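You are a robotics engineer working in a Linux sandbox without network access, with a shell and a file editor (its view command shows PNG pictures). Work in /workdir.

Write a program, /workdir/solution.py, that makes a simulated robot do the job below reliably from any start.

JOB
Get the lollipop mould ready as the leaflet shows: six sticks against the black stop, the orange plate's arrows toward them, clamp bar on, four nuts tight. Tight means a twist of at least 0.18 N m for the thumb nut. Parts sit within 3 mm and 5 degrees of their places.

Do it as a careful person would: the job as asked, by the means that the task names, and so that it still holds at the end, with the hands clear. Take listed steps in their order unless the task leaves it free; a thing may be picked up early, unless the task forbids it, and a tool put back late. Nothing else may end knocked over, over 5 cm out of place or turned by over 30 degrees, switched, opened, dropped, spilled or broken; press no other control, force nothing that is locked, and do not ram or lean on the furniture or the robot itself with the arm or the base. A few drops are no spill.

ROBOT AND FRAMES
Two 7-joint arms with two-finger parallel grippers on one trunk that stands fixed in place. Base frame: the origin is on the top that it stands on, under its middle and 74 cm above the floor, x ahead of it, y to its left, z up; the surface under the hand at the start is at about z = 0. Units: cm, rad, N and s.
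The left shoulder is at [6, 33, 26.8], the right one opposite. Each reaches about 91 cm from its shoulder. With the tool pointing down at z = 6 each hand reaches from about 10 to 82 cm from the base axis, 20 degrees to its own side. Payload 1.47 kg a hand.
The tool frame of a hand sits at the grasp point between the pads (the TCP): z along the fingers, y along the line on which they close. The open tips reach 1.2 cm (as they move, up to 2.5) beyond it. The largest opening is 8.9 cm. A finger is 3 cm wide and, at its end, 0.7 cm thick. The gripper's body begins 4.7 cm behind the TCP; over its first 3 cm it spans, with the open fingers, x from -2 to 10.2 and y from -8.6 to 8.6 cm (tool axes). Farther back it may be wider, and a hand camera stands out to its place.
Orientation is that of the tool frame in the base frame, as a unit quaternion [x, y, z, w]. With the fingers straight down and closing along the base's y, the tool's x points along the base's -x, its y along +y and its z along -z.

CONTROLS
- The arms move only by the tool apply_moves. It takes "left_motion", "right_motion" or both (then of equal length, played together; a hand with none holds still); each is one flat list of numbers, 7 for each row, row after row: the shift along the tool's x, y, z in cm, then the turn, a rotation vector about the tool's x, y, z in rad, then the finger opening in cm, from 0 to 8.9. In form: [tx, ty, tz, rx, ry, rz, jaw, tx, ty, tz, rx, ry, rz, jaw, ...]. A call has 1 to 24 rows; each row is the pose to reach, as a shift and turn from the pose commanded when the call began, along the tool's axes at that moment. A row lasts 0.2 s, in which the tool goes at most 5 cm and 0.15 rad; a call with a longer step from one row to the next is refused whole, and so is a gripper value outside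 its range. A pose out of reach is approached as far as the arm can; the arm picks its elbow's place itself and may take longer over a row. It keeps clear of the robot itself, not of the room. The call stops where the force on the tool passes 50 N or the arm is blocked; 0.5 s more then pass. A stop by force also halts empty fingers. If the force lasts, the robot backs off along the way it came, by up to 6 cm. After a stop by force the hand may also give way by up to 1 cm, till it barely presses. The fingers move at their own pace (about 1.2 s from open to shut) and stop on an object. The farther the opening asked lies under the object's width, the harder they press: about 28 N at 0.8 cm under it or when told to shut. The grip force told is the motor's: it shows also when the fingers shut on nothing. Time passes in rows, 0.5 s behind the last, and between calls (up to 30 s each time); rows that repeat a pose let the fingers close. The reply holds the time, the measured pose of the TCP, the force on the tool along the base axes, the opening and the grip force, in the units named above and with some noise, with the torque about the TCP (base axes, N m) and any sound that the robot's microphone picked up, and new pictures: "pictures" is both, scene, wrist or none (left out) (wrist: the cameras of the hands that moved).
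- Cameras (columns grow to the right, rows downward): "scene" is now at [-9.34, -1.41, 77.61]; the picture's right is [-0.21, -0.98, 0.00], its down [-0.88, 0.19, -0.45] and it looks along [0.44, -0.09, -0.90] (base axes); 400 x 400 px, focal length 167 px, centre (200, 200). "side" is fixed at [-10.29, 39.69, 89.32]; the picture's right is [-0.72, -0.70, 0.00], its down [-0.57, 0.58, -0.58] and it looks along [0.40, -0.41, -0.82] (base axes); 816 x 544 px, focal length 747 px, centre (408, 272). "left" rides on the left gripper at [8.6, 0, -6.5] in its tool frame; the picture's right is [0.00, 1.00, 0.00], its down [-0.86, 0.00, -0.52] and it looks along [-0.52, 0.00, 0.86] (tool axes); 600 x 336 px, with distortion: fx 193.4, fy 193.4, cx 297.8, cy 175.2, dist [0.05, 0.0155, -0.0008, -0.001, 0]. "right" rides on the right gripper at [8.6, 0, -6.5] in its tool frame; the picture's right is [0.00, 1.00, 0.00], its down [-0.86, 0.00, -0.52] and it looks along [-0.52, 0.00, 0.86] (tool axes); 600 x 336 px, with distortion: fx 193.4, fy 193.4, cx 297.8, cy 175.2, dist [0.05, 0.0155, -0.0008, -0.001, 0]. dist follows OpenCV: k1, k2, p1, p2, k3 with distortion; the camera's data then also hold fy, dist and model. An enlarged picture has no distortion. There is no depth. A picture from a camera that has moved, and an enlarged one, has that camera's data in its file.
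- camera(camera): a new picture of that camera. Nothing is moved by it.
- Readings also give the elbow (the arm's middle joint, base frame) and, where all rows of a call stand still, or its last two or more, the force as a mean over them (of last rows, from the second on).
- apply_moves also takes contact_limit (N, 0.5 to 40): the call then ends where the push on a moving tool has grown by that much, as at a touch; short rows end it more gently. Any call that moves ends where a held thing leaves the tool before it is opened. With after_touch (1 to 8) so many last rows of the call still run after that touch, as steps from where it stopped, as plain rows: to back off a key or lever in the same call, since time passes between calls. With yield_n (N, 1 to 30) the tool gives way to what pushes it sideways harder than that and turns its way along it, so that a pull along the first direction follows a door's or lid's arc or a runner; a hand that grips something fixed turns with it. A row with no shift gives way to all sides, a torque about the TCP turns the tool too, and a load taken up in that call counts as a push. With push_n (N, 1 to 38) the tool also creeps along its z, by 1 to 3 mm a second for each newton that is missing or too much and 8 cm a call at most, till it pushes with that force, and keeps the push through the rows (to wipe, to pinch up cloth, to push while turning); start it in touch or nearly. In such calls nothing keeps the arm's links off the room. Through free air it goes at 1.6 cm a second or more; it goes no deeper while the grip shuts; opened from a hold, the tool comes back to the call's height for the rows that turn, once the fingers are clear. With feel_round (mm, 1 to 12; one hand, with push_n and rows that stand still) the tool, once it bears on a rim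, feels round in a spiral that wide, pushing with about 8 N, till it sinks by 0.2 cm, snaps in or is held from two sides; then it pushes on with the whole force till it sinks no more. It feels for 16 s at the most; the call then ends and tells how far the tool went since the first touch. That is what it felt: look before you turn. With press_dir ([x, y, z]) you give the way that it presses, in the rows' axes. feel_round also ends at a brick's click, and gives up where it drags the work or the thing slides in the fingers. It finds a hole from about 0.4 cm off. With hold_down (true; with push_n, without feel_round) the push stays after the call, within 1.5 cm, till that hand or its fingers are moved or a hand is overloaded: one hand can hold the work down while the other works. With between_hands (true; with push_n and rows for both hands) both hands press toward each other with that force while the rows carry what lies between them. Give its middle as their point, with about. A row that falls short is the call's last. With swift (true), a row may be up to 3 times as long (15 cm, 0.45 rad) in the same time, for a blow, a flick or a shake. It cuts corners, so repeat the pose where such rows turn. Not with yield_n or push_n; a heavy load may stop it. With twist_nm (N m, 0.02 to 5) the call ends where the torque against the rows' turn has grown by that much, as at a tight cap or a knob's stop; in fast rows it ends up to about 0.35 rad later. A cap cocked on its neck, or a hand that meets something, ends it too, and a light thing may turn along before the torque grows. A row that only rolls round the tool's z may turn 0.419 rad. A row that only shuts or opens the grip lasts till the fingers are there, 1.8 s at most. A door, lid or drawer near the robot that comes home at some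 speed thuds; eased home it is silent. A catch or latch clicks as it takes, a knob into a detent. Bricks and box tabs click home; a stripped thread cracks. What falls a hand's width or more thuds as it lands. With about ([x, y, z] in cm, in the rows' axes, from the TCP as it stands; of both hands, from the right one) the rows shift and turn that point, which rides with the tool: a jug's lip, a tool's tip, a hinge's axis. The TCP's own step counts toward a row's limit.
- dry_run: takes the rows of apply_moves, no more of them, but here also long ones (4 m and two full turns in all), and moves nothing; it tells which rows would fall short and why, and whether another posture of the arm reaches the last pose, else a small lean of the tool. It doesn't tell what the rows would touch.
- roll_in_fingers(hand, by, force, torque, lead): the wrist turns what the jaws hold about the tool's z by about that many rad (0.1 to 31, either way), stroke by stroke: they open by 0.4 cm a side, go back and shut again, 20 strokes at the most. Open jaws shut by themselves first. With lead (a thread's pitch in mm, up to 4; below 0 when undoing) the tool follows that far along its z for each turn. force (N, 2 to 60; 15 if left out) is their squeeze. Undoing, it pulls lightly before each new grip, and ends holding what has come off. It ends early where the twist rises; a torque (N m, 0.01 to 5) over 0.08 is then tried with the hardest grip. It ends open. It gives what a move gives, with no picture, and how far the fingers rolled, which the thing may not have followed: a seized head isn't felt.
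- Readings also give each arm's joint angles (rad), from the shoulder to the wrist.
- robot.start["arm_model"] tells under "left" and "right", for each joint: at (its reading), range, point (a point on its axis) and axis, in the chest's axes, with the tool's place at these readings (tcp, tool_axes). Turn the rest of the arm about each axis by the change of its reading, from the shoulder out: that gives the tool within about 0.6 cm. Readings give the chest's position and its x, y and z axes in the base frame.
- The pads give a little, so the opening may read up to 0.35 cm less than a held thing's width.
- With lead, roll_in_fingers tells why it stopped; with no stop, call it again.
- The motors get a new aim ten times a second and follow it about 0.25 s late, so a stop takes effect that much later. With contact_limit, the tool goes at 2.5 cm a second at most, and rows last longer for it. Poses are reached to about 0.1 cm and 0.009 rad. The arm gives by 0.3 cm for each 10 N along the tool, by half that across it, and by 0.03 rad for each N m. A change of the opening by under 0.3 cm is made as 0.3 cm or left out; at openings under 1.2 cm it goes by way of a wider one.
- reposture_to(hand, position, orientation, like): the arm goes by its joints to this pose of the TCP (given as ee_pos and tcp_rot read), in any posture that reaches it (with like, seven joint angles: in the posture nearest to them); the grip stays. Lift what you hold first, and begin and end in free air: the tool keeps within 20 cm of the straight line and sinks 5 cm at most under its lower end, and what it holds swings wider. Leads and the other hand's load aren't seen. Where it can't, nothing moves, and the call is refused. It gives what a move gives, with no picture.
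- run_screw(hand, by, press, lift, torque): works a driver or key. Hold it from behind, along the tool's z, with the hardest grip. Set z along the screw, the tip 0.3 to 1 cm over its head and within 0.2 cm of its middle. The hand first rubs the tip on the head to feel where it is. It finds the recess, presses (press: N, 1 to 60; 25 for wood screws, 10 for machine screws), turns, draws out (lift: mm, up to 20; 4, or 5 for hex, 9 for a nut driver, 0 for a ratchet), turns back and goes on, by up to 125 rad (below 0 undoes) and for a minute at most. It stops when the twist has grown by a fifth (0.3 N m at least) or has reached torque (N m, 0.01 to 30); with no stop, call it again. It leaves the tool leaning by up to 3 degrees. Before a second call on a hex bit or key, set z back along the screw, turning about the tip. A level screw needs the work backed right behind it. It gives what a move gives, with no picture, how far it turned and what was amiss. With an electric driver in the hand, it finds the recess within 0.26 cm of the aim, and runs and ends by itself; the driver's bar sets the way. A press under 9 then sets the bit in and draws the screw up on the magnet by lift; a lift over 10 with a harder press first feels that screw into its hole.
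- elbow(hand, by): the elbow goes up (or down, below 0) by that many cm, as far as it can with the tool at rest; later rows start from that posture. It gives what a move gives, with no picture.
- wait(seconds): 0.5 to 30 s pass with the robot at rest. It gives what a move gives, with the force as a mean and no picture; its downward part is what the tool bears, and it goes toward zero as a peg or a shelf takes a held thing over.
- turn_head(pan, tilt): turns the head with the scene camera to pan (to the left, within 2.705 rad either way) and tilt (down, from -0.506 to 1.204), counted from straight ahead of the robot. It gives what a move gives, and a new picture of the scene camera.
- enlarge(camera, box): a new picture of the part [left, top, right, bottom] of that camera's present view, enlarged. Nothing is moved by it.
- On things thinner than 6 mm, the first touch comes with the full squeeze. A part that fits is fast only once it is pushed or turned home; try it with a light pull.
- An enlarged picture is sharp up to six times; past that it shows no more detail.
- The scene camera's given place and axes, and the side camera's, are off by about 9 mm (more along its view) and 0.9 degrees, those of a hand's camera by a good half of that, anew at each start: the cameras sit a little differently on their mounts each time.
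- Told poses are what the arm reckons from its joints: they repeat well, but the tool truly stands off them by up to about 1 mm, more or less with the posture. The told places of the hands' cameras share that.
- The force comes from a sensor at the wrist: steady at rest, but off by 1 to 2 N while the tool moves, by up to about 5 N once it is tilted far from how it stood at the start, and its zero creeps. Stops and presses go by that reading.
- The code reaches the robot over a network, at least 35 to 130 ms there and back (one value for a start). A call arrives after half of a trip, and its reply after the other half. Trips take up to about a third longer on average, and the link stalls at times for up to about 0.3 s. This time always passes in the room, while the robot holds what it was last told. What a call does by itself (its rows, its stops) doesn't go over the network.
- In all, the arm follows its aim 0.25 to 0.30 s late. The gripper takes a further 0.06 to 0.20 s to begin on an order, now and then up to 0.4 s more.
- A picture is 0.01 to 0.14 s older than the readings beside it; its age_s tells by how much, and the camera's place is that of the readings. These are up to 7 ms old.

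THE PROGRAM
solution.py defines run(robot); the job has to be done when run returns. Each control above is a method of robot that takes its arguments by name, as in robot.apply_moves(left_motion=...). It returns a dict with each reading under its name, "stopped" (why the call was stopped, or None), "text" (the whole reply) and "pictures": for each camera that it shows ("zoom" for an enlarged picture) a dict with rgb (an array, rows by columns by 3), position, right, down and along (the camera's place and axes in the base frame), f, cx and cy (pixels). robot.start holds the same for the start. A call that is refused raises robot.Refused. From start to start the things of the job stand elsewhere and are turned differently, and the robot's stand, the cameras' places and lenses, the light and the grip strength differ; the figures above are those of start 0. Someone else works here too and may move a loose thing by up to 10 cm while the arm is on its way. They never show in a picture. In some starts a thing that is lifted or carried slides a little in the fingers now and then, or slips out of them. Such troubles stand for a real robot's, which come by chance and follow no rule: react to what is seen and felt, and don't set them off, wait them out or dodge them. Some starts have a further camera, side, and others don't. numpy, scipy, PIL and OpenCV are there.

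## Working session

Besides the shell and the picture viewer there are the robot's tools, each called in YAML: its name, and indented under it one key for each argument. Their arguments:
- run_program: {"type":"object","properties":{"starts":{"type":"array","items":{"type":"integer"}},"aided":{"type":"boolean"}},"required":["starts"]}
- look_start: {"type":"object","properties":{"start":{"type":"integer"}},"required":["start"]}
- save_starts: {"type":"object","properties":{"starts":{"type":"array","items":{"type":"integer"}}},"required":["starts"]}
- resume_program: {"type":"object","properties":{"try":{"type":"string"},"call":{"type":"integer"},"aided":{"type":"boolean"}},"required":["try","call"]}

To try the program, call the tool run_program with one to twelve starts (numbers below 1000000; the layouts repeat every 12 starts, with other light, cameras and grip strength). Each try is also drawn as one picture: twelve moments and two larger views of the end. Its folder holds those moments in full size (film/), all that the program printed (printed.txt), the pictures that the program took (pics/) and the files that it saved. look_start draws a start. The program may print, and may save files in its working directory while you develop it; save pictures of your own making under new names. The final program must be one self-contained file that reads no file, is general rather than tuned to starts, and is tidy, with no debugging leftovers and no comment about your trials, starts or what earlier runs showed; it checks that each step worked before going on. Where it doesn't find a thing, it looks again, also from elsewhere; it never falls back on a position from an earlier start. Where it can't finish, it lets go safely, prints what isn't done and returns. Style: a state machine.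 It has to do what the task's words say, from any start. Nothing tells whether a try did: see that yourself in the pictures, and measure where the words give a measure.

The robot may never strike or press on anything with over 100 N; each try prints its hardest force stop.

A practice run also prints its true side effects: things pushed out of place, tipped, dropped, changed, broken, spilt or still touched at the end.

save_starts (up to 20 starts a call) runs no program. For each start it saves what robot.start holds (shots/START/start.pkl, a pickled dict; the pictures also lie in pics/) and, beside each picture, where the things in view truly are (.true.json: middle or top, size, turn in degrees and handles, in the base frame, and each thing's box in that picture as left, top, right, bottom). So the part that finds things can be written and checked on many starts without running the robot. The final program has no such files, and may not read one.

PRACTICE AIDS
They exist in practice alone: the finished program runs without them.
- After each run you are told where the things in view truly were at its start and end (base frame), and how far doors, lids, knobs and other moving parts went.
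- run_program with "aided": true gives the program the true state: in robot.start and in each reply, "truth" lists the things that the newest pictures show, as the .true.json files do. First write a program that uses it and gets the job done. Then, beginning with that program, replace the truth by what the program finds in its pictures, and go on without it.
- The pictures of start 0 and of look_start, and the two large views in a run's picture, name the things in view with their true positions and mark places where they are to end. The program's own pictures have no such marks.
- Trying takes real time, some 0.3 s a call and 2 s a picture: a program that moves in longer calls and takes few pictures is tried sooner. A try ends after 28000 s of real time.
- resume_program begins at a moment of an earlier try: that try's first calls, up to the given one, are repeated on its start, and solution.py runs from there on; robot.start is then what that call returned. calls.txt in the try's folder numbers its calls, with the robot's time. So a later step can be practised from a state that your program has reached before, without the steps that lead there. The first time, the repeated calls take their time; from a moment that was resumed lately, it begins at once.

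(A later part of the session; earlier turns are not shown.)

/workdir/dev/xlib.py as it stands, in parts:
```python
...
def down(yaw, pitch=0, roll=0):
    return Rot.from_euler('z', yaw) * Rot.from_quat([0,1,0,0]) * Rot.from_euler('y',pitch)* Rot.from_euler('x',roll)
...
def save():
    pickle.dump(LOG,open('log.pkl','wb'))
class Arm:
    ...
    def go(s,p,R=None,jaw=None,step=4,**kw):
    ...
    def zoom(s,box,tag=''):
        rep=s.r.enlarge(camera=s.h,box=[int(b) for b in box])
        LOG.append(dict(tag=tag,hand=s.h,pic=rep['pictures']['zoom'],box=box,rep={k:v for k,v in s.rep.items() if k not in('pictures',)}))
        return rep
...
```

View /workdir/start0/pics/000_side.png

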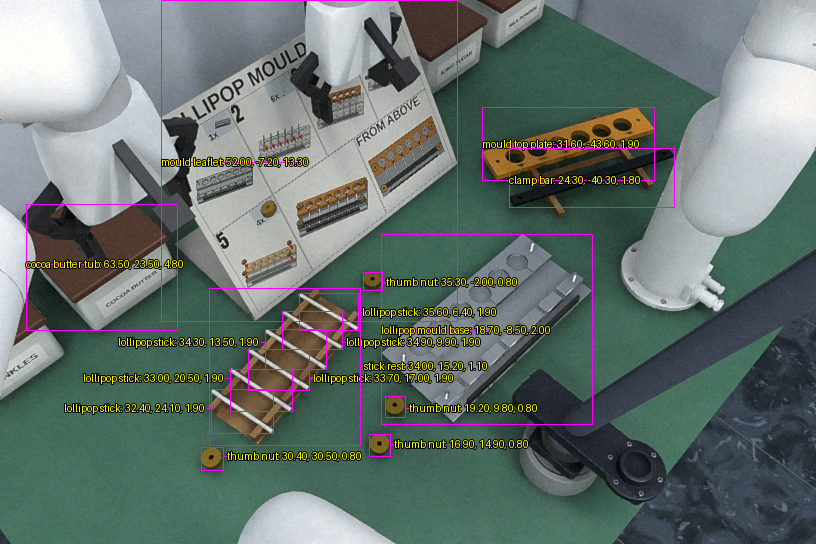

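View /workdir/start0/pics/000_scene.png

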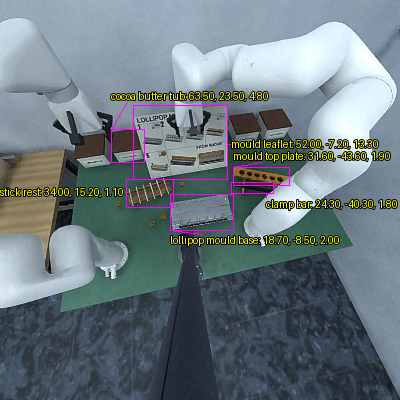

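```bash
cd /workdir; python3 -c "
import pickle,pprint,numpy as np
np.set_printoptions(precision=3,suppress=True)
for s in (0,1):
    d=pickle.load(open(f'shots/{s}/start.pkl','rb'))
    print(list(d.keys()))
    pprint.pprint(d['arm_model'],width=200)
"; cat shots/0/pics/*side.true.json | head -80; cat runs/006_start1/calls.txt | head -30; cat solution.py
```

```text
['stopped', 'text', 'time', 'left_ee_pos', 'left_tcp_rot', 'left_contact_force', 'left_wrist_torque', 'left_grip_width', 'left_grip_force', 'left_joint angles', 'left_elbow', 'right_ee_pos', 'right_tcp_rot', 'right_contact_force', 'right_wrist_torque', 'right_grip_width', 'right_grip_force', 'right_joint angles', 'right_elbow', 'chest position', 'chest axes', 'head pan, tilt', 'pictures', 'arm_model']
{'left': {'at': [1.33867, -0.69674, -0.74683, 2.12197, -0.4496, 1.56975, -2.42112],
          'axis': [[0.0, 0.0, -1.0], [0.9732, 0.23, 0.0], [0.1476, -0.6246, -0.7669], [0.5944, 0.6757, -0.4359], [-0.7507, 0.6606, 0.0004], [0.6606, 0.7507, -0.0014], [0.0005, 0.0015, 1.0]],
          'point': [[6.0, 33.0, 0.0], [6.0, 33.0, 0.0], [1.68, 51.3, 22.47], [5.83, 49.24, 24.95], [33.77, 29.15, 31.91], [33.77, 29.15, 31.91], [39.47, 24.12, 22.21]],
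          'range': [[-3.05433, 3.05433], [-2.02458, 2.05949], [-3.05433, 3.05433], [-0.05236, 3.15905], [-3.05433, 3.05433], [-1.65806, 3.10669], [-3.05433, 3.05433]],
          'slides': [False, False, False, False, False, False, False],
          'tcp': [39.47, 24.1, 7.23],
          'tool_axes': [[-1.0, 0.0012, 0.0005], [0.0012, 1.0, -0.0015], [-0.0005, -0.0015, -1.0]]},
 'right': {'at': [0.47316, -0.04416, 0.07226, 2.01324, 0.00332, 1.17251, -2.59653],
           'axis': [[0.0, 0.0, 1.0], [-0.4557, 0.8901, 0.0], [-0.0393, -0.0201, 0.999], [-0.5187, 0.855, -0.0032], [0.7887, 0.477, -0.3879], [-0.5176, 0.8556, -0.0002], [0.0, -0.0002, -1.0]],
           'point': [[6.0, -33.0, 0.0], [6.0, -33.0, 0.0], [4.85, -33.59, 29.27], [9.33, -30.87, 29.51], [38.9, -12.95, 23.36], [38.9, -12.95, 23.36], [45.41, -9.02, 13.66]],
           'range': [[-3.05433, 3.05433], [-2.02458, 2.05949], [-3.05433, 3.05433], [-0.05236, 3.15905], [-3.05433, 3.05433], [-1.65806, 3.10669], [-3.05433, 3.05433]],
           'slides': [False, False, False, False, False, False, False],
           'tcp': [45.41, -9.02, -1.32],
           'tool_axes': [[-1.0, 0.001, 0.0], [0.001, 1.0, -0.0002], [0.0, -0.0002, -1.0]]}}
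['stopped', 'text', 'time', 'left_ee_pos', 'left_tcp_rot', 'left_contact_force', 'left_wrist_torque', 'left_grip_width', 'left_grip_force', 'left_joint angles', 'left_elbow', 'right_ee_pos', 'right_tcp_rot', 'right_contact_force', 'right_wrist_torque', 'right_grip_width', 'right_grip_force', 'right_joint angles', 'right_elbow', 'chest position', 'chest axes', 'head pan, tilt', 'pictures', 'arm_model']
{'left': {'at': [-0.57474, -0.46112, 0.31782, 2.34345, 0.14853, 1.24302, 2.80858],
          'axis': [[0.0, 0.0, -1.0], [-0.5436, 0.8394, 0.0], [0.3735, 0.2419, -0.8956], [-0.2814, 0.9495, 0.1391], [-0.8937, -0.3121, 0.3224], [-0.33, 0.944, -0.0011], [0.0002, 0.0012, 1.0]],
          'point': [[6.0, 33.0, 0.0], [6.0, 33.0, 0.0], [-4.94, 25.91, 26.24], [-0.3, 26.96, 28.46], [33.02, 37.39, 24.68], [33.02, 37.39, 24.68], [40.19, 39.89, 14.97]],
          'range': [[-3.05433, 3.05433], [-2.02458, 2.05949], [-3.05433, 3.05433], [-0.05236, 3.15905], [-3.05433, 3.05433], [-1.65806, 3.10669], [-3.05433, 3.05433]],
          'slides': [False, False, False, False, False, False, False],
          'tcp': [40.18, 39.87, -0.01],
          'tool_axes': [[-1.0, -0.0034, 0.0002], [-0.0034, 1.0, -0.0012], [-0.0002, -0.0012, -1.0]]},
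 'right': {'at': [0.10891, 0.27838, 0.47229, 1.62106, -0.13107, 1.27392, -2.53736],
           'axis': [[0.0, 0.0, 1.0], [-0.1087, 0.9941, 0.0], [0.2732, 0.0299, 0.9615], [-0.5317, 0.8377, 0.125], [0.7869, 0.5432, -0.2927], [-0.5681, 0.823, 0.0], [-0.0001, -0.0001, -1.0]],
           'point': [[6.0, -33.0, 0.0], [6.0, -33.0, 0.0], [14.01, -32.12, 28.18], [18.21, -29.26, 26.89], [47.59, -10.21, 24.21], [47.59, -10.21, 24.21], [53.85, -5.9, 14.51]],
           'range': [[-3.05433, 3.05433], [-2.02458, 2.05949], [-3.05433, 3.05433], [-0.05236, 3.15905], [-3.05433, 3.05433], [-1.65806, 3.10669], [-3.05433, 3.05433]],
           'slides': [False, False, False, False, False, False, False],
           'tcp': [53.84, -5.9, -0.47],
           'tool_axes': [[-1.0, 0.0001, 0.0001], [0.0001, 1.0, -0.0001], [-0.0001, -0.0001, -1.0]]}}
{"time_s": 0.0, "things": [{"name": "lollipop mould base", "centre": [18.7, -8.5, 2.0], "size": [29.0, 13.4, 3.9], "yaw": -91.0, "tilt": 0, "foot_top_z": [0.0, 3.9], "box": [381, 234, 592, 424]}, {"name": "lollipop stick", "centre": [32.4, 24.1, 1.9], "size": [0.5, 0.5, 10.0], "yaw": -80.0, "tilt": 90, "foot_top_z": [1.6, 2.3], "box": [211, 389, 273, 433]}, {"name": "lollipop stick", "centre": [33.0, 20.5, 1.9], "size": [0.5, 0.5, 10.0], "yaw": -80.0, "tilt": 90, "foot_top_z": [1.6, 2.3], "box": [230, 369, 292, 411]}, {"name": "lollipop stick", "centre": [33.7, 17.0, 1.9], "size": [0.5, 0.5, 10.0], "yaw": -80.0, "tilt": 90, "foot_top_z": [1.6, 2.3], "box": [248, 349, 309, 390]}, {"name": "lollipop stick", "centre": [34.3, 13.5, 1.9], "size": [0.5, 0.5, 10.0], "yaw": -80.0, "tilt": 90, "foot_top_z": [1.6, 2.3], "box": [265, 329, 326, 369]}, {"name": "lollipop stick", "centre": [34.9, 9.9, 1.9], "size": [0.5, 0.5, 10.0], "yaw": -80.0, "tilt": 90, "foot_top_z":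 [1.6, 2.3], "box": [282, 311, 342, 349]}, {"name": "lollipop stick", "centre": [35.6, 6.4, 1.9], "size": [0.5, 0.5, 10.0], "yaw": -80.0, "tilt": 90, "foot_top_z": [1.6, 2.3], "box": [299, 293, 358, 330]}, {"name": "mould top plate", "centre": [31.6, -43.6, 1.9], "size": [29.0, 5.6, 1.0], "yaw": -114.0, "tilt": 0, "foot_top_z": [1.4, 2.4], "box": [482, 107, 654, 180]}, {"name": "clamp bar", "centre": [24.3, -40.3, 1.8], "size": [29.0, 1.8, 0.7], "yaw": -114.0, "tilt": 0, "foot_top_z": [1.4, 2.1], "box": [509, 148, 674, 207]}, {"name": "thumb nut", "centre": [30.4, 30.5, 0.8], "size": [2.6, 2.6, 1.5], "yaw": -100.0, "tilt": 0, "foot_top_z": [0.0, 1.5], "box": [201, 447, 223, 470]}, {"name": "thumb nut", "centre": [16.9, 14.9, 0.8], "size": [2.6, 2.6, 1.5], "yaw": -102.0, "tilt": 0, "foot_top_z": [0.0, 1.5], "box": [369, 434, 390, 456]}, {"name": "thumb nut", "centre": [19.2, 9.8, 0.8], "size": [2.6, 2.6, 1.5], "yaw": -81.0, "tilt": 0, "foot_top_z": [0.0, 1.5], "box": [385, 396, 405, 417]}, {"name": "thumb nut", "centre": [35.3, -2.0, 0.8], "size": [2.6, 2.6, 1.5], "yaw": -116.0, "tilt": 0, "foot_top_z": [0.0, 1.5], "box": [363, 272, 382, 290]}, {"name": "mould leaflet", "centre": [52.0, -7.2, 13.3], "size": [42.0, 19.3, 26.5], "yaw": -90.0, "tilt": 0, "foot_top_z": [0.0, 26.5], "box": [161, 0, 457, 321]}, {"name": "stick rest", "centre": [34.0, 15.2, 1.1], "size": [22.0, 8.0, 2.1], "yaw": -80.0, "tilt": 0, "foot_top_z": [0.0, 2.1], "box": [209, 288, 360, 445]}, {"name": "cocoa butter tub", "centre": [63.5, 23.5, 4.8], "size": [14.8, 14.8, 9.6], "yaw": -90.0, "tilt": 0, "foot_top_z": [0.0, 9.6], "box": [26, 204, 177, 330]}]}1 1.1 s apply_moves
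2 2.1 s apply_moves
3 4.2 s apply_moves
4 8.0 s apply_moves
5 9.3 s turn_head
6 9.4 s enlarge
7 9.6 s enlarge
8 11.7 s apply_moves
9 11.8 s enlarge
10 14.8 s apply_moves
11 15.0 s enlarge
12 15.1 s enlarge
13 17.1 s apply_moves
14 17.3 s enlarge
15 18.1 s apply_moves
16 18.3 s enlarge
17 19.1 s apply_moves
18 19.2 s enlarge
19 20.1 s apply_moves
20 20.2 s enlarge
21 21.1 s apply_moves
22 21.2 s enlarge
23 22.1 s apply_moves
24 22.2 s enlarge
25 23.1 s apply_moves
26 23.2 s enlarge
27 24.1 s apply_moves
28 24.2 s enlarge
29 25.1 s apply_moves
30 28.7 s apply_moves
import numpy as np, os, pickle, json
from scipy.spatial.transform import Rotation as Rot
def down(yaw, pitch=0, roll=0):
    return Rot.from_euler('z', yaw) * Rot.from_quat([0,1,0,0]) * Rot.from_euler('y',pitch)* Rot.from_euler('x',roll)
LOG=[]
def save():
    pickle.dump(LOG,open('log.pkl','wb'))
class Arm:
    def __init__(s, robot, hand):
        s.r=robot; s.h=hand
        s.p=np.array(robot.start[hand+'_ee_pos'],float); s.R=Rot.from_quat(robot.start[hand+'_tcp_rot']); s.jaw=8.9
        s.rep=robot.start
    def go(s,p,R=None,jaw=None,step=4,**kw):
        p=np.array(p,float); R=s.R if R is None else R; jaw=s.jaw if jaw is None else jaw
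        d=s.R.inv().apply(p-s.p); rv=(s.R.inv()*R).as_rotvec()
        n=int(max(1,np.ceil(np.linalg.norm(d)/step),np.ceil(np.linalg.norm(rv)/0.14)))
        rows=[]
        for i in range(1,n+1): rows+=list(d*i/n)+list(rv*i/n)+[jaw]
        rep=s.r.apply_moves(**{s.h+'_motion':[float(x) for x in rows]},**kw)
        s.p=p;s.R=R;s.jaw=jaw;s.rep=rep
        m=np.array(rep[s.h+'_ee_pos']); Rm=Rot.from_quat(rep[s.h+'_tcp_rot'])
        print(s.h,np.round(p,2),'err',np.round(m-p,2),np.round((Rm*R.inv()).as_rotvec(),4),rep['stopped'],rep[s.h+'_contact_force'],rep[s.h+'_grip_width'],rep[s.h+'_joint angles'])
        if rep['stopped'] or np.linalg.norm(m-p)>0.3 or (Rm*R.inv()).magnitude()>0.02: s.p=m; s.R=Rm; print('SHORT',rep['text'].split('head pan')[-1])
        return rep
    def look(s,target,dist,yaw,pitch=0,roll=0):
        R=down(yaw,pitch,roll)
        cam=np.array(target)-dist*R.apply([-0.5165,0,0.8562])
        return s.go(cam-R.apply([8.6,0,-6.5]),R)
    def zoom(s,box,tag=''):
        rep=s.r.enlarge(camera=s.h,box=[int(b) for b in box])
        LOG.append(dict(tag=tag,hand=s.h,pic=rep['pictures']['zoom'],box=box,rep={k:v for k,v in s.rep.items() if k not in('pictures',)}))
        return rep
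    def cam(s,tag=''):
        rep=s.r.camera(camera=s.h)
        LOG.append(dict(tag=tag,hand=s.h,pic=rep['pictures'][s.h],box=None,rep={k:v for k,v in s.rep.items() if k not in('pictures',)}))
        return rep
def run(robot):
    import time; t0=time.time()
    L=Arm(robot,'left'); R=Arm(robot,'right')
    T=[t for t in robot.start['truth'] if 'base' in t['name']][0]
    c=np.array(T['centre']);my=np.radians(T['yaw']+90)
    LOG.append(dict(tag='truth',truth=robot.start['truth']))
    def scene(box):
        rep=robot.enlarge(camera='scene',box=box); LOG.append(dict(tag='scene',hand='scene',pic=rep['pictures']['zoom'],box=box))
    for A in (L,R): A.go([A.p[0],A.p[1],33]); 
    L.go([30,58,30],down(0.8)); R.go([30,-58,30],down(-0.8))
    robot.turn_head(pan=0,tilt=1.1)
    scene([70,120,210,260]);scene([190,120,330,260])
    for A,sg in ((L,1),(R,-1)):
        A.go([36,sg*36,28],down(0,0.4)); A.zoom([100,40,500,264],'survey')
        A.go([35,sg*6,28],down(0,0.4)); A.zoom([100,40,500,264],'survey')
        A.zoom([165,168,435,320],'fingers')
        for yaw,pitch,dist,off in [(0,0.2,22,0),(0,0,17,6),(0.8,0,20,0),(1.57,0.1,22,-3),(2.4,0,19,-6),(3.14,0.1,22,0),(3.14,-0.2,18,-6),(3.14,0,18,6)]:
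            tgt=c+[1,off*sg,0]
            if tgt[1]*sg>11: tgt[1]=11*sg
            A.look(tgt,dist,my+sg*yaw,pitch)
            A.zoom([100,63,500,287],'base')
        A.go([30,sg*8,24],down(sg*1.57))
        A.go([30,sg*58,30],down(sg*0.8))
    save(); print(time.time()-t0)
```

```bash
cd /workdir; cat > dev/truths.py <<'E'
import json,glob,numpy as np
def things(s):
    out={}
    for f in glob.glob(f'/workdir/shots/{s}/pics/*.true.json'):
        for t in json.load(open(f))['things']:
            out[(t['name'],tuple(t['centre']))]=t
    return list(out.values())
def mould(s):
    t=[t for t in things(s) if 'base' in t['name']][0]
    return np.array(t['centre'][:2]),np.radians(t['yaw']+90)
def rot(a): return np.array([[np.cos(a),-np.sin(a)],[np.sin(a),np.cos(a)]])
if __name__=='__main__':
    for s in range(12):
        c,a=mould(s)
        o=f'{s:2d} '
        for X in(-3.9,3.9):
            for Y in(-13.1,13.1):
                p=c+rot(a)@[X,Y]
                o+=f'({p[0]:5.1f},{p[1]:5.1f}) L{np.hypot(*(p-[6,33])):3.0f} R{np.hypot(*(p-[6,-33])):4.1f} M{np.hypot(*p):3.0f} | '
        print(o)
E
python3 dev/truths.py; grep -h -i "short\|reach" runs/005_start0/printed.txt | cut -c1-330 | head -20
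```

```text
 0 ( 14.6,-21.5) L 55 R14.3 M 26 | ( 15.0,  4.7) L 30 R38.7 M 16 | ( 22.4,-21.7) L 57 R19.9 M 31 | ( 22.8,  4.5) L 33 R41.1 M 23 | 
 1 ( 12.6,-15.8) L 49 R18.4 M 20 | ( 17.1, 10.0) L 26 R44.4 M 20 | ( 20.3,-17.2) L 52 R21.3 M 27 | ( 24.8,  8.6) L 31 R45.7 M 26 | 
 2 ( 14.3,-16.9) L 51 R18.1 M 22 | ( 18.4,  8.9) L 27 R43.7 M 20 | ( 22.0,-18.1) L 54 R21.8 M 29 | ( 26.1,  7.7) L 32 R45.4 M 27 | 
 3 ( 10.2,-24.2) L 57 R 9.8 M 26 | ( 11.2,  2.0) L 31 R35.4 M 11 | ( 18.0,-24.4) L 59 R14.8 M 30 | ( 19.0,  1.8) L 34 R37.1 M 19 | 
 4 ( 14.8,-26.4) L 60 R11.1 M 30 | ( 15.8, -0.2) L 35 R34.2 M 16 | ( 22.6,-26.6) L 62 R17.8 M 35 | ( 23.6, -0.4) L 38 R37.0 M 24 | 
 5 ( 13.3,-17.3) L 51 R17.3 M 22 | ( 10.6,  8.7) L 25 R42.0 M 14 | ( 21.0,-16.5) L 52 R22.3 M 27 | ( 18.3,  9.5) L 26 R44.3 M 21 | 
 6 ( 23.5,-22.1) L 58 R20.6 M 32 | ( 21.2,  4.0) L 33 R40.0 M 22 | ( 31.2,-21.4) L 60 R27.8 M 38 | ( 28.9,  4.7) L 36 R44.1 M 29 | 
 7 ( 23.0,-23.4) L 59 R19.6 M 33 | ( 19.8,  2.6) L 33 R38.2 M 20 | ( 30.8,-22.4) L 61 R26.9 M 38 | ( 27.6,  3.6) L 36 R42.5 M 28 | 
 8 ( 19.5,-18.2) L 53 R20.0 M 27 | ( 24.0,  7.6) L 31 R44.4 M 25 | ( 27.2,-19.6) L 57 R25.1 M 33 | ( 31.7,  6.2) L 37 R46.9 M 32 | 
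 9 ( 21.3,-22.0) L 57 R18.8 M 31 | ( 17.6,  3.9) L 31 R38.7 M 18 | ( 29.0,-20.9) L 59 R26.0 M 36 | ( 25.3,  5.0) L 34 R42.7 M 26 | 
10 ( 14.9,  2.1) L 32 R36.2 M 15 | ( 17.6, 28.1) L 13 R62.2 M 33 | ( 22.6,  1.3) L 36 R38.1 M 23 | ( 25.3, 27.3) L 20 R63.3 M 37 | 
11 ( 23.8,-23.6) L 59 R20.1 M 34 | ( 19.7,  2.2) L 34 R37.8 M 20 | ( 31.5,-22.4) L 61 R27.6 M 39 | ( 27.4,  3.4) L 36 R42.3 M 28 | 
R (12.7, 24.6) 0 right: row 3, 4 (row 3: meet the other arm; short by 1.4 cm and 0.07 rad; NOPOST)
R (12.7, 24.6) -1.57 right: row 3, 4 (row 3: meet the other arm; short by 2.6 cm and 0.0 rad; NOPOST; it does with the tool turned by [0.0, 0.524, 0.0])
R (12.7, 24.6) -2.4 right: row 3, 4 (row 3: meet the other arm; short by 3.3 cm and 0.087 rad; NOPOST)
R (12.7, 24.6) -3.14 right: row 3, 4 (row 3: meet the other arm; short by 1.5 cm and 0.07 rad; NOPOST)
R (12.7, 24.6) -3.9 right: row 3, 4 (row 3: meet the other arm; short by 2.1 cm and 0.175 rad; NOPOST; it does with the tool turned by [0.175, 0.192, 0.0])
R (13, 24) 0 right: row 3, 4 (row 3: meet the other arm; short by 0.7 cm and 0.035 rad; NOPOST; it does with the tool turned by [0.0, 0.524, 0.0])
R (13, 24) -1.57 right: row 3, 4 (row 3: meet the other arm; short by 1.9 cm and 0.0 rad; NOPOST; it does with the tool turned by [0.0, 0.262, 0.0])
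R (13, 24) -2.4 right: row 3, 4 (row 3: meet the other arm; short by 2.6 cm and 0.07 rad; NOPOST)
R (13, 24) -3.14 right: row 3, 4 (row 3: meet the other arm; short by 0.5 cm and 0.035 rad; NOPOST; it does with the tool turned by [0.524, 0.0, 0.0])
R (13, 24) -3.9 right: row 3, 4 (row 3: meet the other arm; short by 1.5 cm and 0.122 rad; NOPOST; it does with the tool turned by [0.0, 0.262, 0.0])
R (14.8, 25.9) 0 right: row 3, 4 (row 3: meet the other arm; short by 1.9 cm and 0.105 rad; NOPOST; it does with the tool turned by [0.0, 0.524, 0.0])
R (14.8, 25.9) -1.57 right: row 3, 4 (row 3: meet the other arm; short by 0.9 cm and 0.0 rad; NOPOST; it does with the tool turned by [0.0, 0.524, 0.0])
R (14.8, 25.9) -2.4 right: row 3, 4 (row 3: meet the other arm; short by 3.0 cm and 0.087 rad; NOPOST)
R (14.8, 25.9) -3.14 right: row 3, 4 (row 3: meet the other arm; short by 0.5 cm and 0.035 rad; NOPOST; it does with the tool turned by [0.0, 0.262, 0.0])
R (14.8, 25.9) -3.9 right: row 3, 4 (row 3: meet the other arm; short by 2.0 cm and 0.157 rad; NOPOST; it does with the tool turned by [0.0, 0.262, 0.0])
R (16.9, 29.6) 0 right: row 3, 4 (row 3: meet the other arm; short by 6.3 cm and 0.297 rad; NOPOST; it does with the tool turned by [0.367, 0.367, 0.0])
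R (16.9, 29.6) -1.57 right: row 3, 4 (row 3: meet the other arm; short by 2.5 cm and 0.0 rad; NOPOST)
R (16.9, 29.6) -2.4 right: row 3, 4 (row 3: meet the other arm; short by 3.1 cm and 0.07 rad; NOPOST)
R (16.9, 29.6) -3.14 right: row 3, 4 (row 3: meet the other arm; short by 2.3 cm and 0.105 rad; NOPOST; it does with the tool turned by [0.0, 0.262, 0.0])
R (16.9, 29.6) -3.9 right: row 3, 4 (row 3: meet the other arm; short by 2.6 cm and 0.192 rad; NOPOST; it does with the tool turned by [0.0, 0.262, 0.0])
```

View /workdir/shots/3/pics/000_side.png

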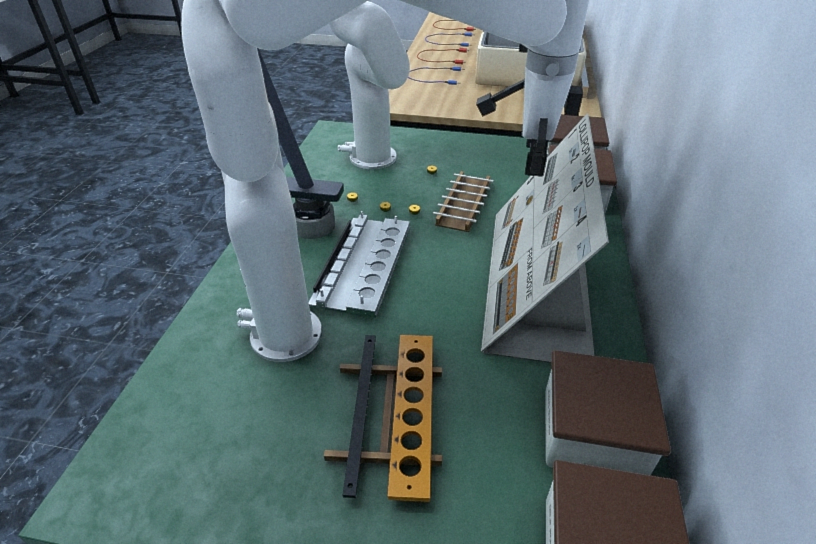

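```bash
cd /workdir; cat dev/xlib.py > solution.py; cat >> solution.py <<'E'
def brief(rep,h='left'):
    t=rep['text']
    print('   ',round(rep['time'],1),rep[h+'_ee_pos'],'F',rep[h+'_contact_force'],'T',rep[h+'_wrist_torque'],'w',rep[h+'_grip_width'],rep[h+'_grip_force'],'j7',rep[h+'_joint angles'][6],'stop',rep['stopped'],'|',t.split('head pan')[-1][22:].replace('\n',' ')[:300], '| keys',[k for k in rep if not k.startswith(('left','right','chest','head')) and k not in('text','time','stopped','pictures','truth')])
def nut(robot,p):
    rep=robot.camera(camera='left')
    n=[t for t in rep['truth'] if 'nut' in t['name']]
    n=min(n,key=lambda t:np.hypot(*(np.array(t['centre'][:2])-p[:2])))
    print('   NUT',n, [ (t['centre'],t['yaw']) for t in rep['truth'] if 'base' in t['name']])
def run(robot):
    L=Arm(robot,'left'); R=Arm(robot,'right')
    T=[t for t in robot.start['truth'] if 'base' in t['name']][0]
    c=np.array(T['centre']);my=np.radians(T['yaw']+90)
    R.go([40,-45,33],down(-0.4))
    n=np.array([25.2,12.9,0])
    L.go(n+[0,0,10],down(0),jaw=4.5); L.go(n+[0,0,2.9],step=2); brief(L.go(L.p,jaw=1.8)); nut(robot,n)
    L.go(n+[0,0,8.5],step=2)
    s=c+Rot.from_euler('z',my).apply([3.9,13.1,0]); s[2]=0
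    L.go(s+[0,0,7.6]); L.zoom([200,170,400,282],'a'); nut(robot,s)
    brief(L.go(s+[0,0,5.5],step=0.15,contact_limit=3)); nut(robot,s)
    L.zoom([200,170,400,282],'a')
    for i in range(10):
        rep=robot.roll_in_fingers(hand='left',by=6.28 if i<3 else 12.56,lead=1.0,torque=0.25)
        print(rep['text'] if i==0 else '')
        brief(rep); nut(robot,s)
    L.zoom([200,170,400,282],'a')
    save()
E
```

```text
(no output)
```

run_program:
  starts: [6]
  aided: true

```text
start 6: the program ran to its end; ended at 263 s after 33 calls; force stops 0; side effects: none; picture: runs/007_start6/film.png
truly, at the start (base frame, cm): lollipop mould base middle [26.2, -8.7, 2.0], turned -85.0 degrees; lollipop stick middle [33.5, 28.1, 1.9], turned -90.0 degrees; lollipop stick middle [33.5, 24.5, 1.9], turned -90.0 degrees; lollipop stick middle [33.5, 20.9, 1.9], turned -90.0 degrees; lollipop stick middle [33.5, 17.3, 1.9], turned -90.0 degrees; lollipop stick middle [33.5, 13.7, 1.9], turned -90.0 degrees; lollipop stick middle [33.5, 10.1, 1.9], turned -90.0 degrees; mould top plate middle [27.4, -41.4, 1.9], turned -85.0 degrees; clamp bar middle [19.5, -42.1, 1.8], turned -85.0 degrees; thumb nut middle [13.0, 24.0, 0.8], turned -103.0 degrees; thumb nut middle [14.6, 17.3, 0.8], turned -93.0 degrees; thumb nut middle [14.6, 11.6, 0.8], turned -82.0 degrees; thumb nut middle [25.2, 12.9, 0.8], turned -116.0 degrees; mould leaflet middle [55.1, -9.4, 13.3], turned -74.0 degrees; stick rest middle [33.5, 19.0, 1.1], turned -90.0 degrees; cocoa butter tub middle [63.5, 23.5, 4.8], turned -90.0 degrees
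truly, at the end (base frame, cm): lollipop mould base middle [26.3, -8.5, 2.0], turned -86.0 degrees; lollipop stick middle [33.5, 28.1, 1.9], turned -90.0 degrees; lollipop stick middle [33.5, 24.5, 1.9], turned -90.0 degrees; lollipop stick middle [33.5, 20.9, 1.9], turned -90.0 degrees; lollipop stick middle [33.5, 17.3, 1.9], turned -90.0 degrees; lollipop stick middle [33.5, 13.7, 1.9], turned -90.0 degrees; lollipop stick middle [33.5, 10.1, 1.9], turned -90.0 degrees; mould top plate middle [27.4, -41.4, 1.9], turned -85.0 degrees; clamp bar middle [19.5, -42.1, 1.8], turned -85.0 degrees; thumb nut middle [13.0, 24.0, 0.8], turned -103.0 degrees; thumb nut middle [14.6, 17.3, 0.8], turned -93.0 degrees; thumb nut middle [14.6, 11.6, 0.8], turned -82.0 degrees; thumb nut middle [29.0, 4.8, 3.8], turned -170.0 degrees; stick rest middle [33.5, 19.0, 1.1], turned -90.0 degrees; mould leaflet middle [55.1, -9.4, 13.3], turned -74.0 degrees; plate rest middle [23.4, -41.7, 0.7], turned -85.0 degrees
okes: 5 stopped: the twist at the wrist rose to the torque asked for | keys ['fingers rolled', 'strokes']
   NUT {'name': 'thumb nut', 'centre': [29.0, 4.8, 3.8], 'size': [2.6, 2.6, 1.5], 'yaw': -170.0, 'tilt': 0, 'foot_top_z': [3.0, 4.5]} [([26.3, -8.5, 2.0], -86.0)]

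    210.0 [29.12, 4.78, 6.13] F [-0.1, 0.2, -0.2] T [-0.05, 0.0, 0.01] w 3.89 0.0 j7 0.693 stop the twist at the wrist rose to the torque asked for |  fingers rolled: 0.017 strokes: 2 stopped: the twist at the wrist rose to the torque asked for | keys ['fingers rolled', 'strokes']
   NUT {'name': 'thumb nut', 'centre': [29.0, 4.8, 3.8], 'size': [2.6, 2.6, 1.5], 'yaw': -170.0, 'tilt': 0, 'foot_top_z': [3.0, 4.5]} [([26.3, -8.5, 2.0], -86.0)]

    222.6 [29.14, 4.77, 6.11] F [-0.1, 0.0, -0.3] T [0.0, 0.0, 0.01] w 3.89 0.0 j7 0.632 stop the twist at the wrist rose to the torque asked for |  fingers rolled: 0.017 strokes: 2 stopped: the twist at the wrist rose to the torque asked for | keys ['fingers rolled', 'strokes']
   NUT {'name': 'thumb nut', 'centre': [29.0, 4.8, 3.8], 'size': [2.6, 2.6, 1.5], 'yaw': -170.0, 'tilt': 0, 'foot_top_z': [3.0, 4.5]} [([26.3, -8.5, 2.0], -86.0)]

    236.3 [29.13, 4.74, 6.1] F [-0.3, 0.2, -0.3] T [-0.03, -0.04, 0.0] w 3.84 0.0 j7 0.204 stop the twist at the wrist rose to the torque asked for |  fingers rolled: 0.367 strokes: 2 stopped: the twist at the wrist rose to the torque asked for | keys ['fingers rolled', 'strokes']
   NUT {'name': 'thumb nut', 'centre': [29.0, 4.8, 3.8], 'size': [2.6, 2.6, 1.5], 'yaw': -170.0, 'tilt': 0, 'foot_top_z': [3.0, 4.5]} [([26.3, -8.5, 2.0], -86.0)]

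    248.8 [29.13, 4.74, 6.09] F [0.0, 0.3, -0.3] T [-0.05, 0.02, 0.0] w 3.84 0.1 j7 0.171 stop the twist at the wrist rose to the torque asked for |  fingers rolled: 0.017 strokes: 2 stopped: the twist at the wrist rose to the torque asked for | keys ['fingers rolled', 'strokes']
   NUT {'name': 'thumb nut', 'centre': [29.0, 4.8, 3.8], 'size': [2.6, 2.6, 1.5], 'yaw': -170.0, 'tilt': 0, 'foot_top_z': [3.0, 4.5]} [([26.3, -8.5, 2.0], -86.0)]

    262.7 [29.08, 4.76, 6.09] F [-0.3, 0.3, -0.1] T [-0.06, -0.03, -0.01] w 3.84 0.0 j7 -0.319 stop the twist at the wrist rose to the torque asked for |  fingers rolled: 0.367 strokes: 2 stopped: the twist at the wrist rose to the torque asked for | keys ['fingers rolled', 'strokes']
   NUT {'name': 'thumb nut', 'centre': [29.0, 4.8, 3.8], 'size': [2.6, 2.6, 1.5], 'yaw': -170.0, 'tilt': 0, 'foot_top_z': [3.0, 4.5]} [([26.3, -8.5, 2.0], -86.0)]
```

```bash
cd /workdir; cut -c1-330 runs/007_start6/printed.txt | head -64; cat runs/007_start6/calls.txt
```

```text
right [ 40. -45.  33.] err [-0.02  0.05 -0.01] [ 0.0024  0.0016 -0.0026] None [0.0, 0.1, -0.1] 8.88 [0.279, -0.466, -0.485, 2.136, -0.211, 1.429, -2.869]
left [25.2 12.9 10. ] err [-0.04  0.04 -0.03] [0.004 0.004 0.   ] None [0.0, 0.0, 0.1] 4.49 [1.587, -0.637, -0.864, 2.843, -0.639, 0.862, -1.855]
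left [25.2 12.9  2.9] err [0.03 0.   0.03] [0.004 0.004 0.   ] None [0.0, 0.0, -0.1] 4.49 [1.772, -0.302, -1.124, 2.892, -0.635, 0.469, -1.894]
left [25.2 12.9  2.9] err [0.03 0.   0.03] [0.002 0.002 0.   ] None [0.1, 0.0, 0.0] 2.6 [1.77, -0.302, -1.122, 2.892, -0.635, 0.468, -1.892]
    9.7 [25.23, 12.9, 2.93] F [0.1, 0.0, 0.0] T [-0.01, 0.03, 0.0] w 2.6 27.6 j7 -1.892 stop None |  | keys []
   NUT {'name': 'thumb nut', 'centre': [25.2, 12.9, 0.8], 'size': [2.6, 2.6, 1.5], 'yaw': -115.0, 'tilt': 0, 'foot_top_z': [0.0, 1.5]} [([26.2, -8.7, 2.0], -85.0)]
left [25.2 12.9  8.5] err [0.01 0.08 0.  ] [0.002 0.002 0.   ] None [0.2, 0.1, -0.5] 2.6 [1.606, -0.588, -0.909, 2.859, -0.661, 0.792, -1.854]
left [28.94  4.69  7.6 ] err [0.04 0.01 0.  ] [0. 0. 0.] None [0.1, 0.4, -0.4] 2.6 [2.08, -0.175, -1.22, 2.608, -0.288, 0.614, -2.037]
   NUT {'name': 'thumb nut', 'centre': [29.0, 4.7, 5.4], 'size': [2.6, 2.6, 1.5], 'yaw': -115.0, 'tilt': 0, 'foot_top_z': [4.6, 6.2]} [([26.2, -8.7, 2.0], -85.0)]
left [28.94  4.69  5.5 ] err [0.04 0.01 1.33] [0. 0. 0.] stopped in row 7 (left hand): the force on the tool changed by as much as was asked; the commanded pose now lies on the row's line, as far along as the tool got [0.5, 0.3, 0.5] 2.6 [2.124, -0.129, -1.262, 2.615, -0.227, 0.579, -2.084]
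SHORT , tilt: [-0.26, 1.161]
stopped in row 7 (left hand): the force on the tool changed by as much as was asked; the commanded pose now lies on the row's line, as far along as the tool got
    14.6 [28.98, 4.7, 6.83] F [0.5, 0.3, 0.5] T [-0.03, 0.03, 0.0] w 2.6 28.3 j7 -2.084 stop stopped in row 7 (left hand): the force on the tool changed by as much as was asked; the commanded pose now lies on the row's line, as far along as the tool got |  stopped in row 7 (left hand): the force on the tool changed by as much as
   NUT {'name': 'thumb nut', 'centre': [29.0, 4.7, 4.7], 'size': [2.6, 2.6, 1.5], 'yaw': -116.0, 'tilt': 0, 'foot_top_z': [3.9, 5.4]} [([26.2, -8.7, 2.0], -85.0)]
time: 43.8
left_ee_pos: [29.06, 4.8, 6.74]
left_tcp_rot: [-0.189, 0.982, 0.0, -0.001]
left_contact_force: [-0.2, 0.3, 0.0]
left_mean force: [0.01, 0.11, -0.09]
left_wrist_torque: [-0.05, -0.03, 0.0]
left_grip_width: 3.91
left_grip_force: 0.1
left_joint angles: [1.464, -0.049, -0.586, 2.62, -0.047, 0.564, -1.843]
left_elbow: [9.19, 30.4, 56.3]
right_ee_pos: [39.98, -44.95, 32.99]
right_tcp_rot: [0.2, 0.98, 0.001, -0.001]
right_contact_force: [0.1, 0.1, -0.1]
right_mean force: [0.11, 0.04, -0.09]
right_wrist_torque: [-0.01, 0.02, 0.0]
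right_grip_width: 8.88
right_grip_force: 0.1
right_joint angles: [0.279, -0.466, -0.485, 2.136, -0.211, 1.429, -2.869]
right_elbow: [-2.0, -37.8, 55.1]
chest position: [0.0, -0.0, 26.79]
chest axes: [[1.0, 0.0, 0.0], [0.0, 1.0, 0.0], [0.0, 0.0, 1.0]]
head pan, tilt: [-0.26, 1.161]
fingers rolled: 6.283
strokes: 3
    43.8 [29.06, 4.8, 6.74] F [-0.2, 0.3, 0.0] T [-0.05, -0.03, 0.0] w 3.91 0.1 j7 -1.843 stop None |  fingers rolled: 6.283 strokes: 3 | keys ['fingers rolled', 'strokes']
   NUT {'name': 'thumb nut', 'centre': [29.0, 4.8, 4.3], 'size': [2.6, 2.6, 1.5], 'yaw': -85.0, 'tilt': 0, 'foot_top_z': [3.5, 5.0]} [([26.3, -8.5, 2.0], -86.0)]

    72.0 [29.05, 4.78, 6.64] F [-0.1, 0.0, 0.1] T [0.0, 0.0, 0.0] w 3.84 0.1 j7 -1.862 stop None |  fingers rolled: 6.283 strokes: 3 | keys ['fingers rolled', 'strokes']
   NUT {'name': 'thumb nut', 'centre': [29.0, 4.8, 4.2], 'size': [2.6, 2.6, 1.5], 'yaw': -84.0, 'tilt': 0, 'foot_top_z': [3.4, 4.9]} [([26.3, -8.5, 2.0], -86.0)]

    100.7 [29.12, 4.82, 6.54] F [-0.2, 0.1, 0.1] T [-0.02, -0.01, 0.0] w 3.84 0.2 j7 -1.864 stop None |  fingers rolled: 6.283 strokes: 3 | keys ['fingers rolled', 'strokes']
   NUT {'name': 'thumb nut', 'centre': [29.0, 4.8, 4.1], 'size': [2.6, 2.6, 1.5], 'yaw': -82.0, 'tilt': 0, 'foot_top_z': [3.3, 4.8]} [([26.3, -8.5, 2.0], -86.0)]

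    151.5 [29.03, 4.77, 6.34] F [-0.2, 0.2, 0.0] T [-0.04, -0.01, 0.0] w 3.84 0.0 j7 -1.854 stop None |  fingers rolled: 12.566 strokes: 5 | keys ['fingers rolled', 'strokes']
   NUT {'name': 'thumb nut', 'centre': [29.0, 4.8, 3.9], 'size': [2.6, 2.6, 1.5], 'yaw': -82.0, 'tilt': 0, 'foot_top_z': [3.1, 4.6]} [([26.3, -8.5, 2.0], -86.0)]

    197.6 [29.1, 4.78, 6.14] F [-0.2, 0.4, -0.1] T [-0.06, -0.01, 0.0] w 3.84 0.1 j7 0.709 stop the twist at the wrist rose to the torque asked for |  fingers rolled: 7.871 strokes: 5 stopped: the twist at the wrist rose to the torque asked for | keys ['fingers rolled', 'strokes']
   NUT {'name': 'thumb nut', 'centre': [29.0, 4.8, 3.8], 'size': [2.6, 2.6, 1.5], 'yaw': -170.0, 'tilt': 0, 'foot_top_z': [3.0, 4.5]} [([26.3, -8.5, 2.0], -86.0)]

    210.0 [29.12, 4.78, 6.13] F [-0.1, 0.2, -0.2] T [-0.05, 0.0, 0.01] w 3.89 0.0 j7 0.693 stop the twist at the wrist rose to the torque asked for |  fingers rolled: 0.017 strokes: 2 stopped: the twist at the wrist rose to the torque asked for | keys ['fingers rolled', 'strokes']
   NUT {'name': 'thumb nut', 'centre': [29.0, 4.8, 3.8], 'size': [2.6, 2.6, 1.5], 'yaw': -170.0, 'tilt': 0, 'foot_top_z': [3.0, 4.5]} [([26.3, -8.5, 2.0], -86.0)]

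    222.6 [29.14, 4.77, 6.11] F [-0.1, 0.0, -0.3] T [0.0, 0.0, 0.01] w 3.89 0.0 j7 0.632 stop the twist at the wrist rose to the torque asked for |  fingers rolled: 0.017 strokes: 2 stopped: the twist at the wrist rose to the torque asked for | keys ['fingers rolled', 'strokes']
   NUT {'name': 'thumb nut', 'centre': [29.0, 4.8, 3.8], 'size': [2.6, 2.6, 1.5], 'yaw': -170.0, 'tilt': 0, 'foot_top_z': [3.0, 4.5]} [([26.3, -8.5, 2.0], -86.0)]

    236.3 [29.13, 4.74, 6.1] F [-0.3, 0.2, -0.3] T [-0.03, -0.04, 0.0] w 3.84 0.0 j7 0.204 stop the twist at the wrist rose to the torque asked for |  fingers rolled: 0.367 strokes: 2 stopped: the twist at the wrist rose to the torque asked for | keys ['fingers rolled', 'strokes']
   NUT {'name': 'thumb nut', 'centre': [29.0, 4.8, 3.8], 'size': [2.6, 2.6, 1.5], 'yaw': -170.0, 'tilt': 0, 'foot_top_z': [3.0, 4.5]} [([26.3, -8.5, 2.0], -86.0)]

    248.8 [29.13, 4.74, 6.09] F [0.0, 0.3, -0.3] T [-0.05, 0.02, 0.0] w 3.84 0.1 j7 0.171 stop the twist at the wrist rose to the torque asked for |  fingers rolled: 0.017 strokes: 2 stopped: the twist at the wrist rose to the torque asked for | keys ['fingers rolled', 'strokes']
   NUT {'name': 'thumb nut', 'centre': [29.0, 4.8, 3.8], 'size': [2.6, 2.6, 1.5], 'yaw': -170.0, 'tilt': 0, 'foot_top_z': [3.0, 4.5]} [([26.3, -8.5, 2.0], -86.0)]
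1 3.6 s apply_moves
2 6.2 s apply_moves
3 7.7 s apply_moves
4 9.7 s apply_moves
5 9.8 s camera
6 11.1 s apply_moves
7 12.3 s apply_moves
8 12.4 s enlarge
9 12.5 s camera
10 14.6 s apply_moves
11 14.7 s camera
12 14.8 s enlarge
13 43.8 s roll_in_fingers
14 44.0 s camera
15 72.0 s roll_in_fingers
16 72.1 s camera
17 100.7 s roll_in_fingers
18 100.8 s camera
19 151.5 s roll_in_fingers
20 151.6 s camera
21 197.6 s roll_in_fingers
22 197.7 s camera
23 210.0 s roll_in_fingers
24 210.1 s camera
25 222.6 s roll_in_fingers
26 222.7 s camera
27 236.3 s roll_in_fingers
28 236.4 s camera
29 248.8 s roll_in_fingers
30 248.9 s camera
31 262.7 s roll_in_fingers
32 262.8 s camera
33 262.9 s enlarge
```

View /workdir/runs/007_start6/film.png

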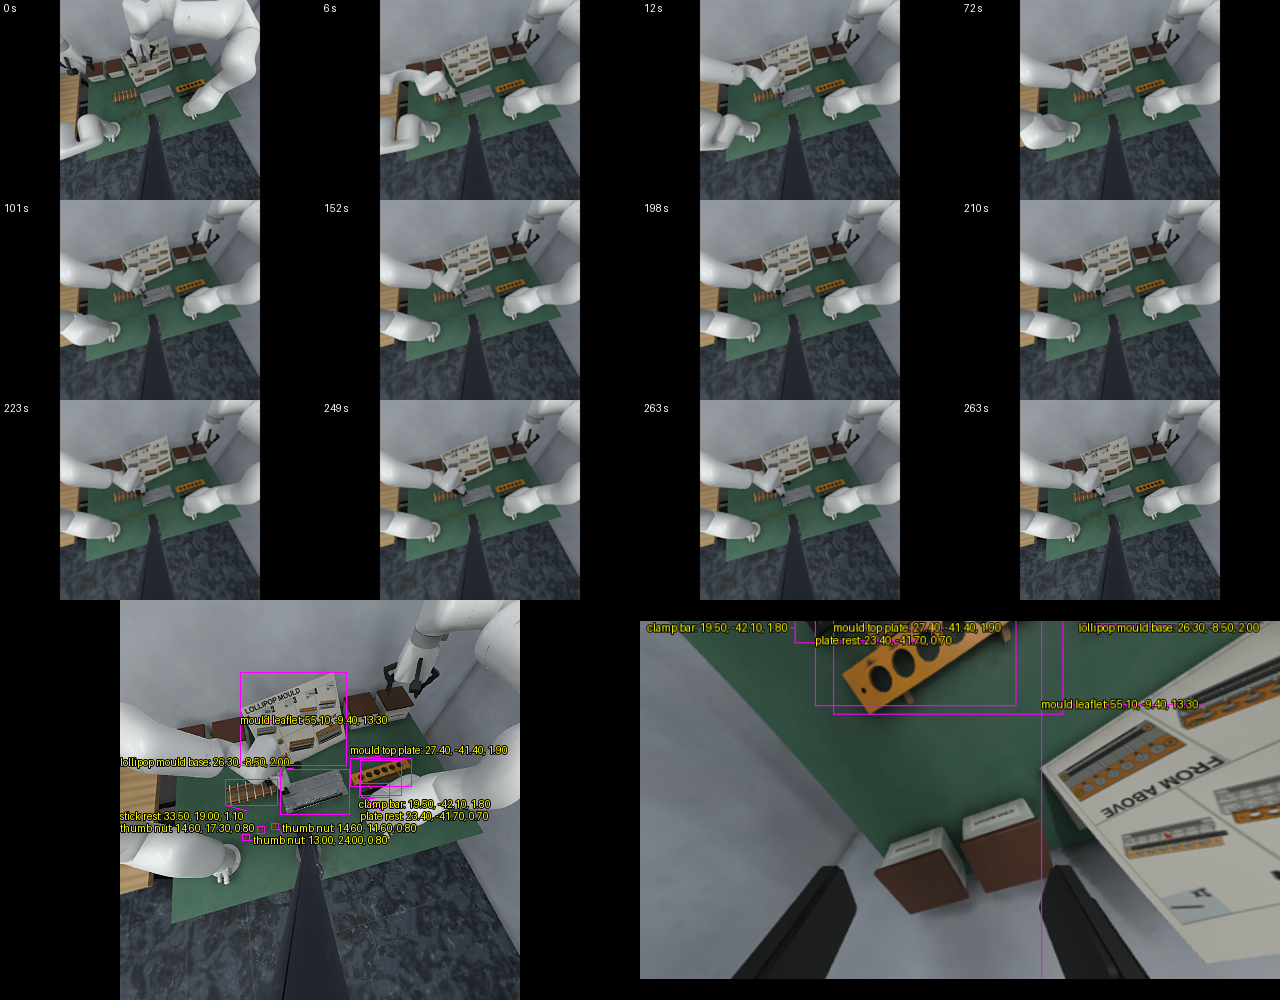

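```bash
cd /workdir; cat dev/xlib.py > solution.py; cat >> solution.py <<'E'
def brief(rep,h='left'):
    t=rep['text']
    print('   ',round(rep['time'],1),rep[h+'_ee_pos'],'F',rep[h+'_contact_force'],'T',rep[h+'_wrist_torque'],'w',rep[h+'_grip_width'],rep[h+'_grip_force'],'j7',rep[h+'_joint angles'][6],'|',t.split('head pan')[-1][22:].replace('\n',' ')[:200],end='')
def nut(robot,p):
    rep=robot.enlarge(camera='left',box=[200,170,400,282])
    rep=robot.camera(camera='left') if 'truth' not in rep else rep
    n=[t for t in rep['truth'] if 'nut' in t['name']]
    n=min(n,key=lambda t:np.hypot(*(np.array(t['centre'][:2])-p[:2])))
    print('   NUT',n['centre'],n['yaw'],n['foot_top_z'], [ (t['centre'],t['yaw']) for t in rep['truth'] if 'base' in t['name']])
def run(robot):
    import time
    robot.start=robot.wait(seconds=0.5)
    s=np.array([29,4.8])
    def mv(rows,**kw):
        t=time.time(); r=robot.apply_moves(left_motion=[float(x) for x in np.ravel(rows)],**kw); brief(r); print(' dt',round(time.time()-t,1),end=''); return r
    def roll(a,jaw,step,dz=0): 
        n=int(np.ceil(abs(a)/step)); return [[0,0,dz*(i+1)/n,0,0,a*(i+1)/n,jaw] for i in range(n)]
    hold=lambda j:[[0,0,0,0,0,0,j]]
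    for k in range(3):
        mv(hold(2.45)); print()
        mv(roll(2.3,2.45,0.4,0.0366),twist_nm=0.08); nut(robot,s)
        mv(hold(3.4)+roll(-2.3,3.4,0.4)); print()
    mv(hold(2.45)); print()
    for k in range(22):
        r=mv(roll(0.1,2.45,0.05)); nut(robot,s)
E
```

```text
(no output)
```

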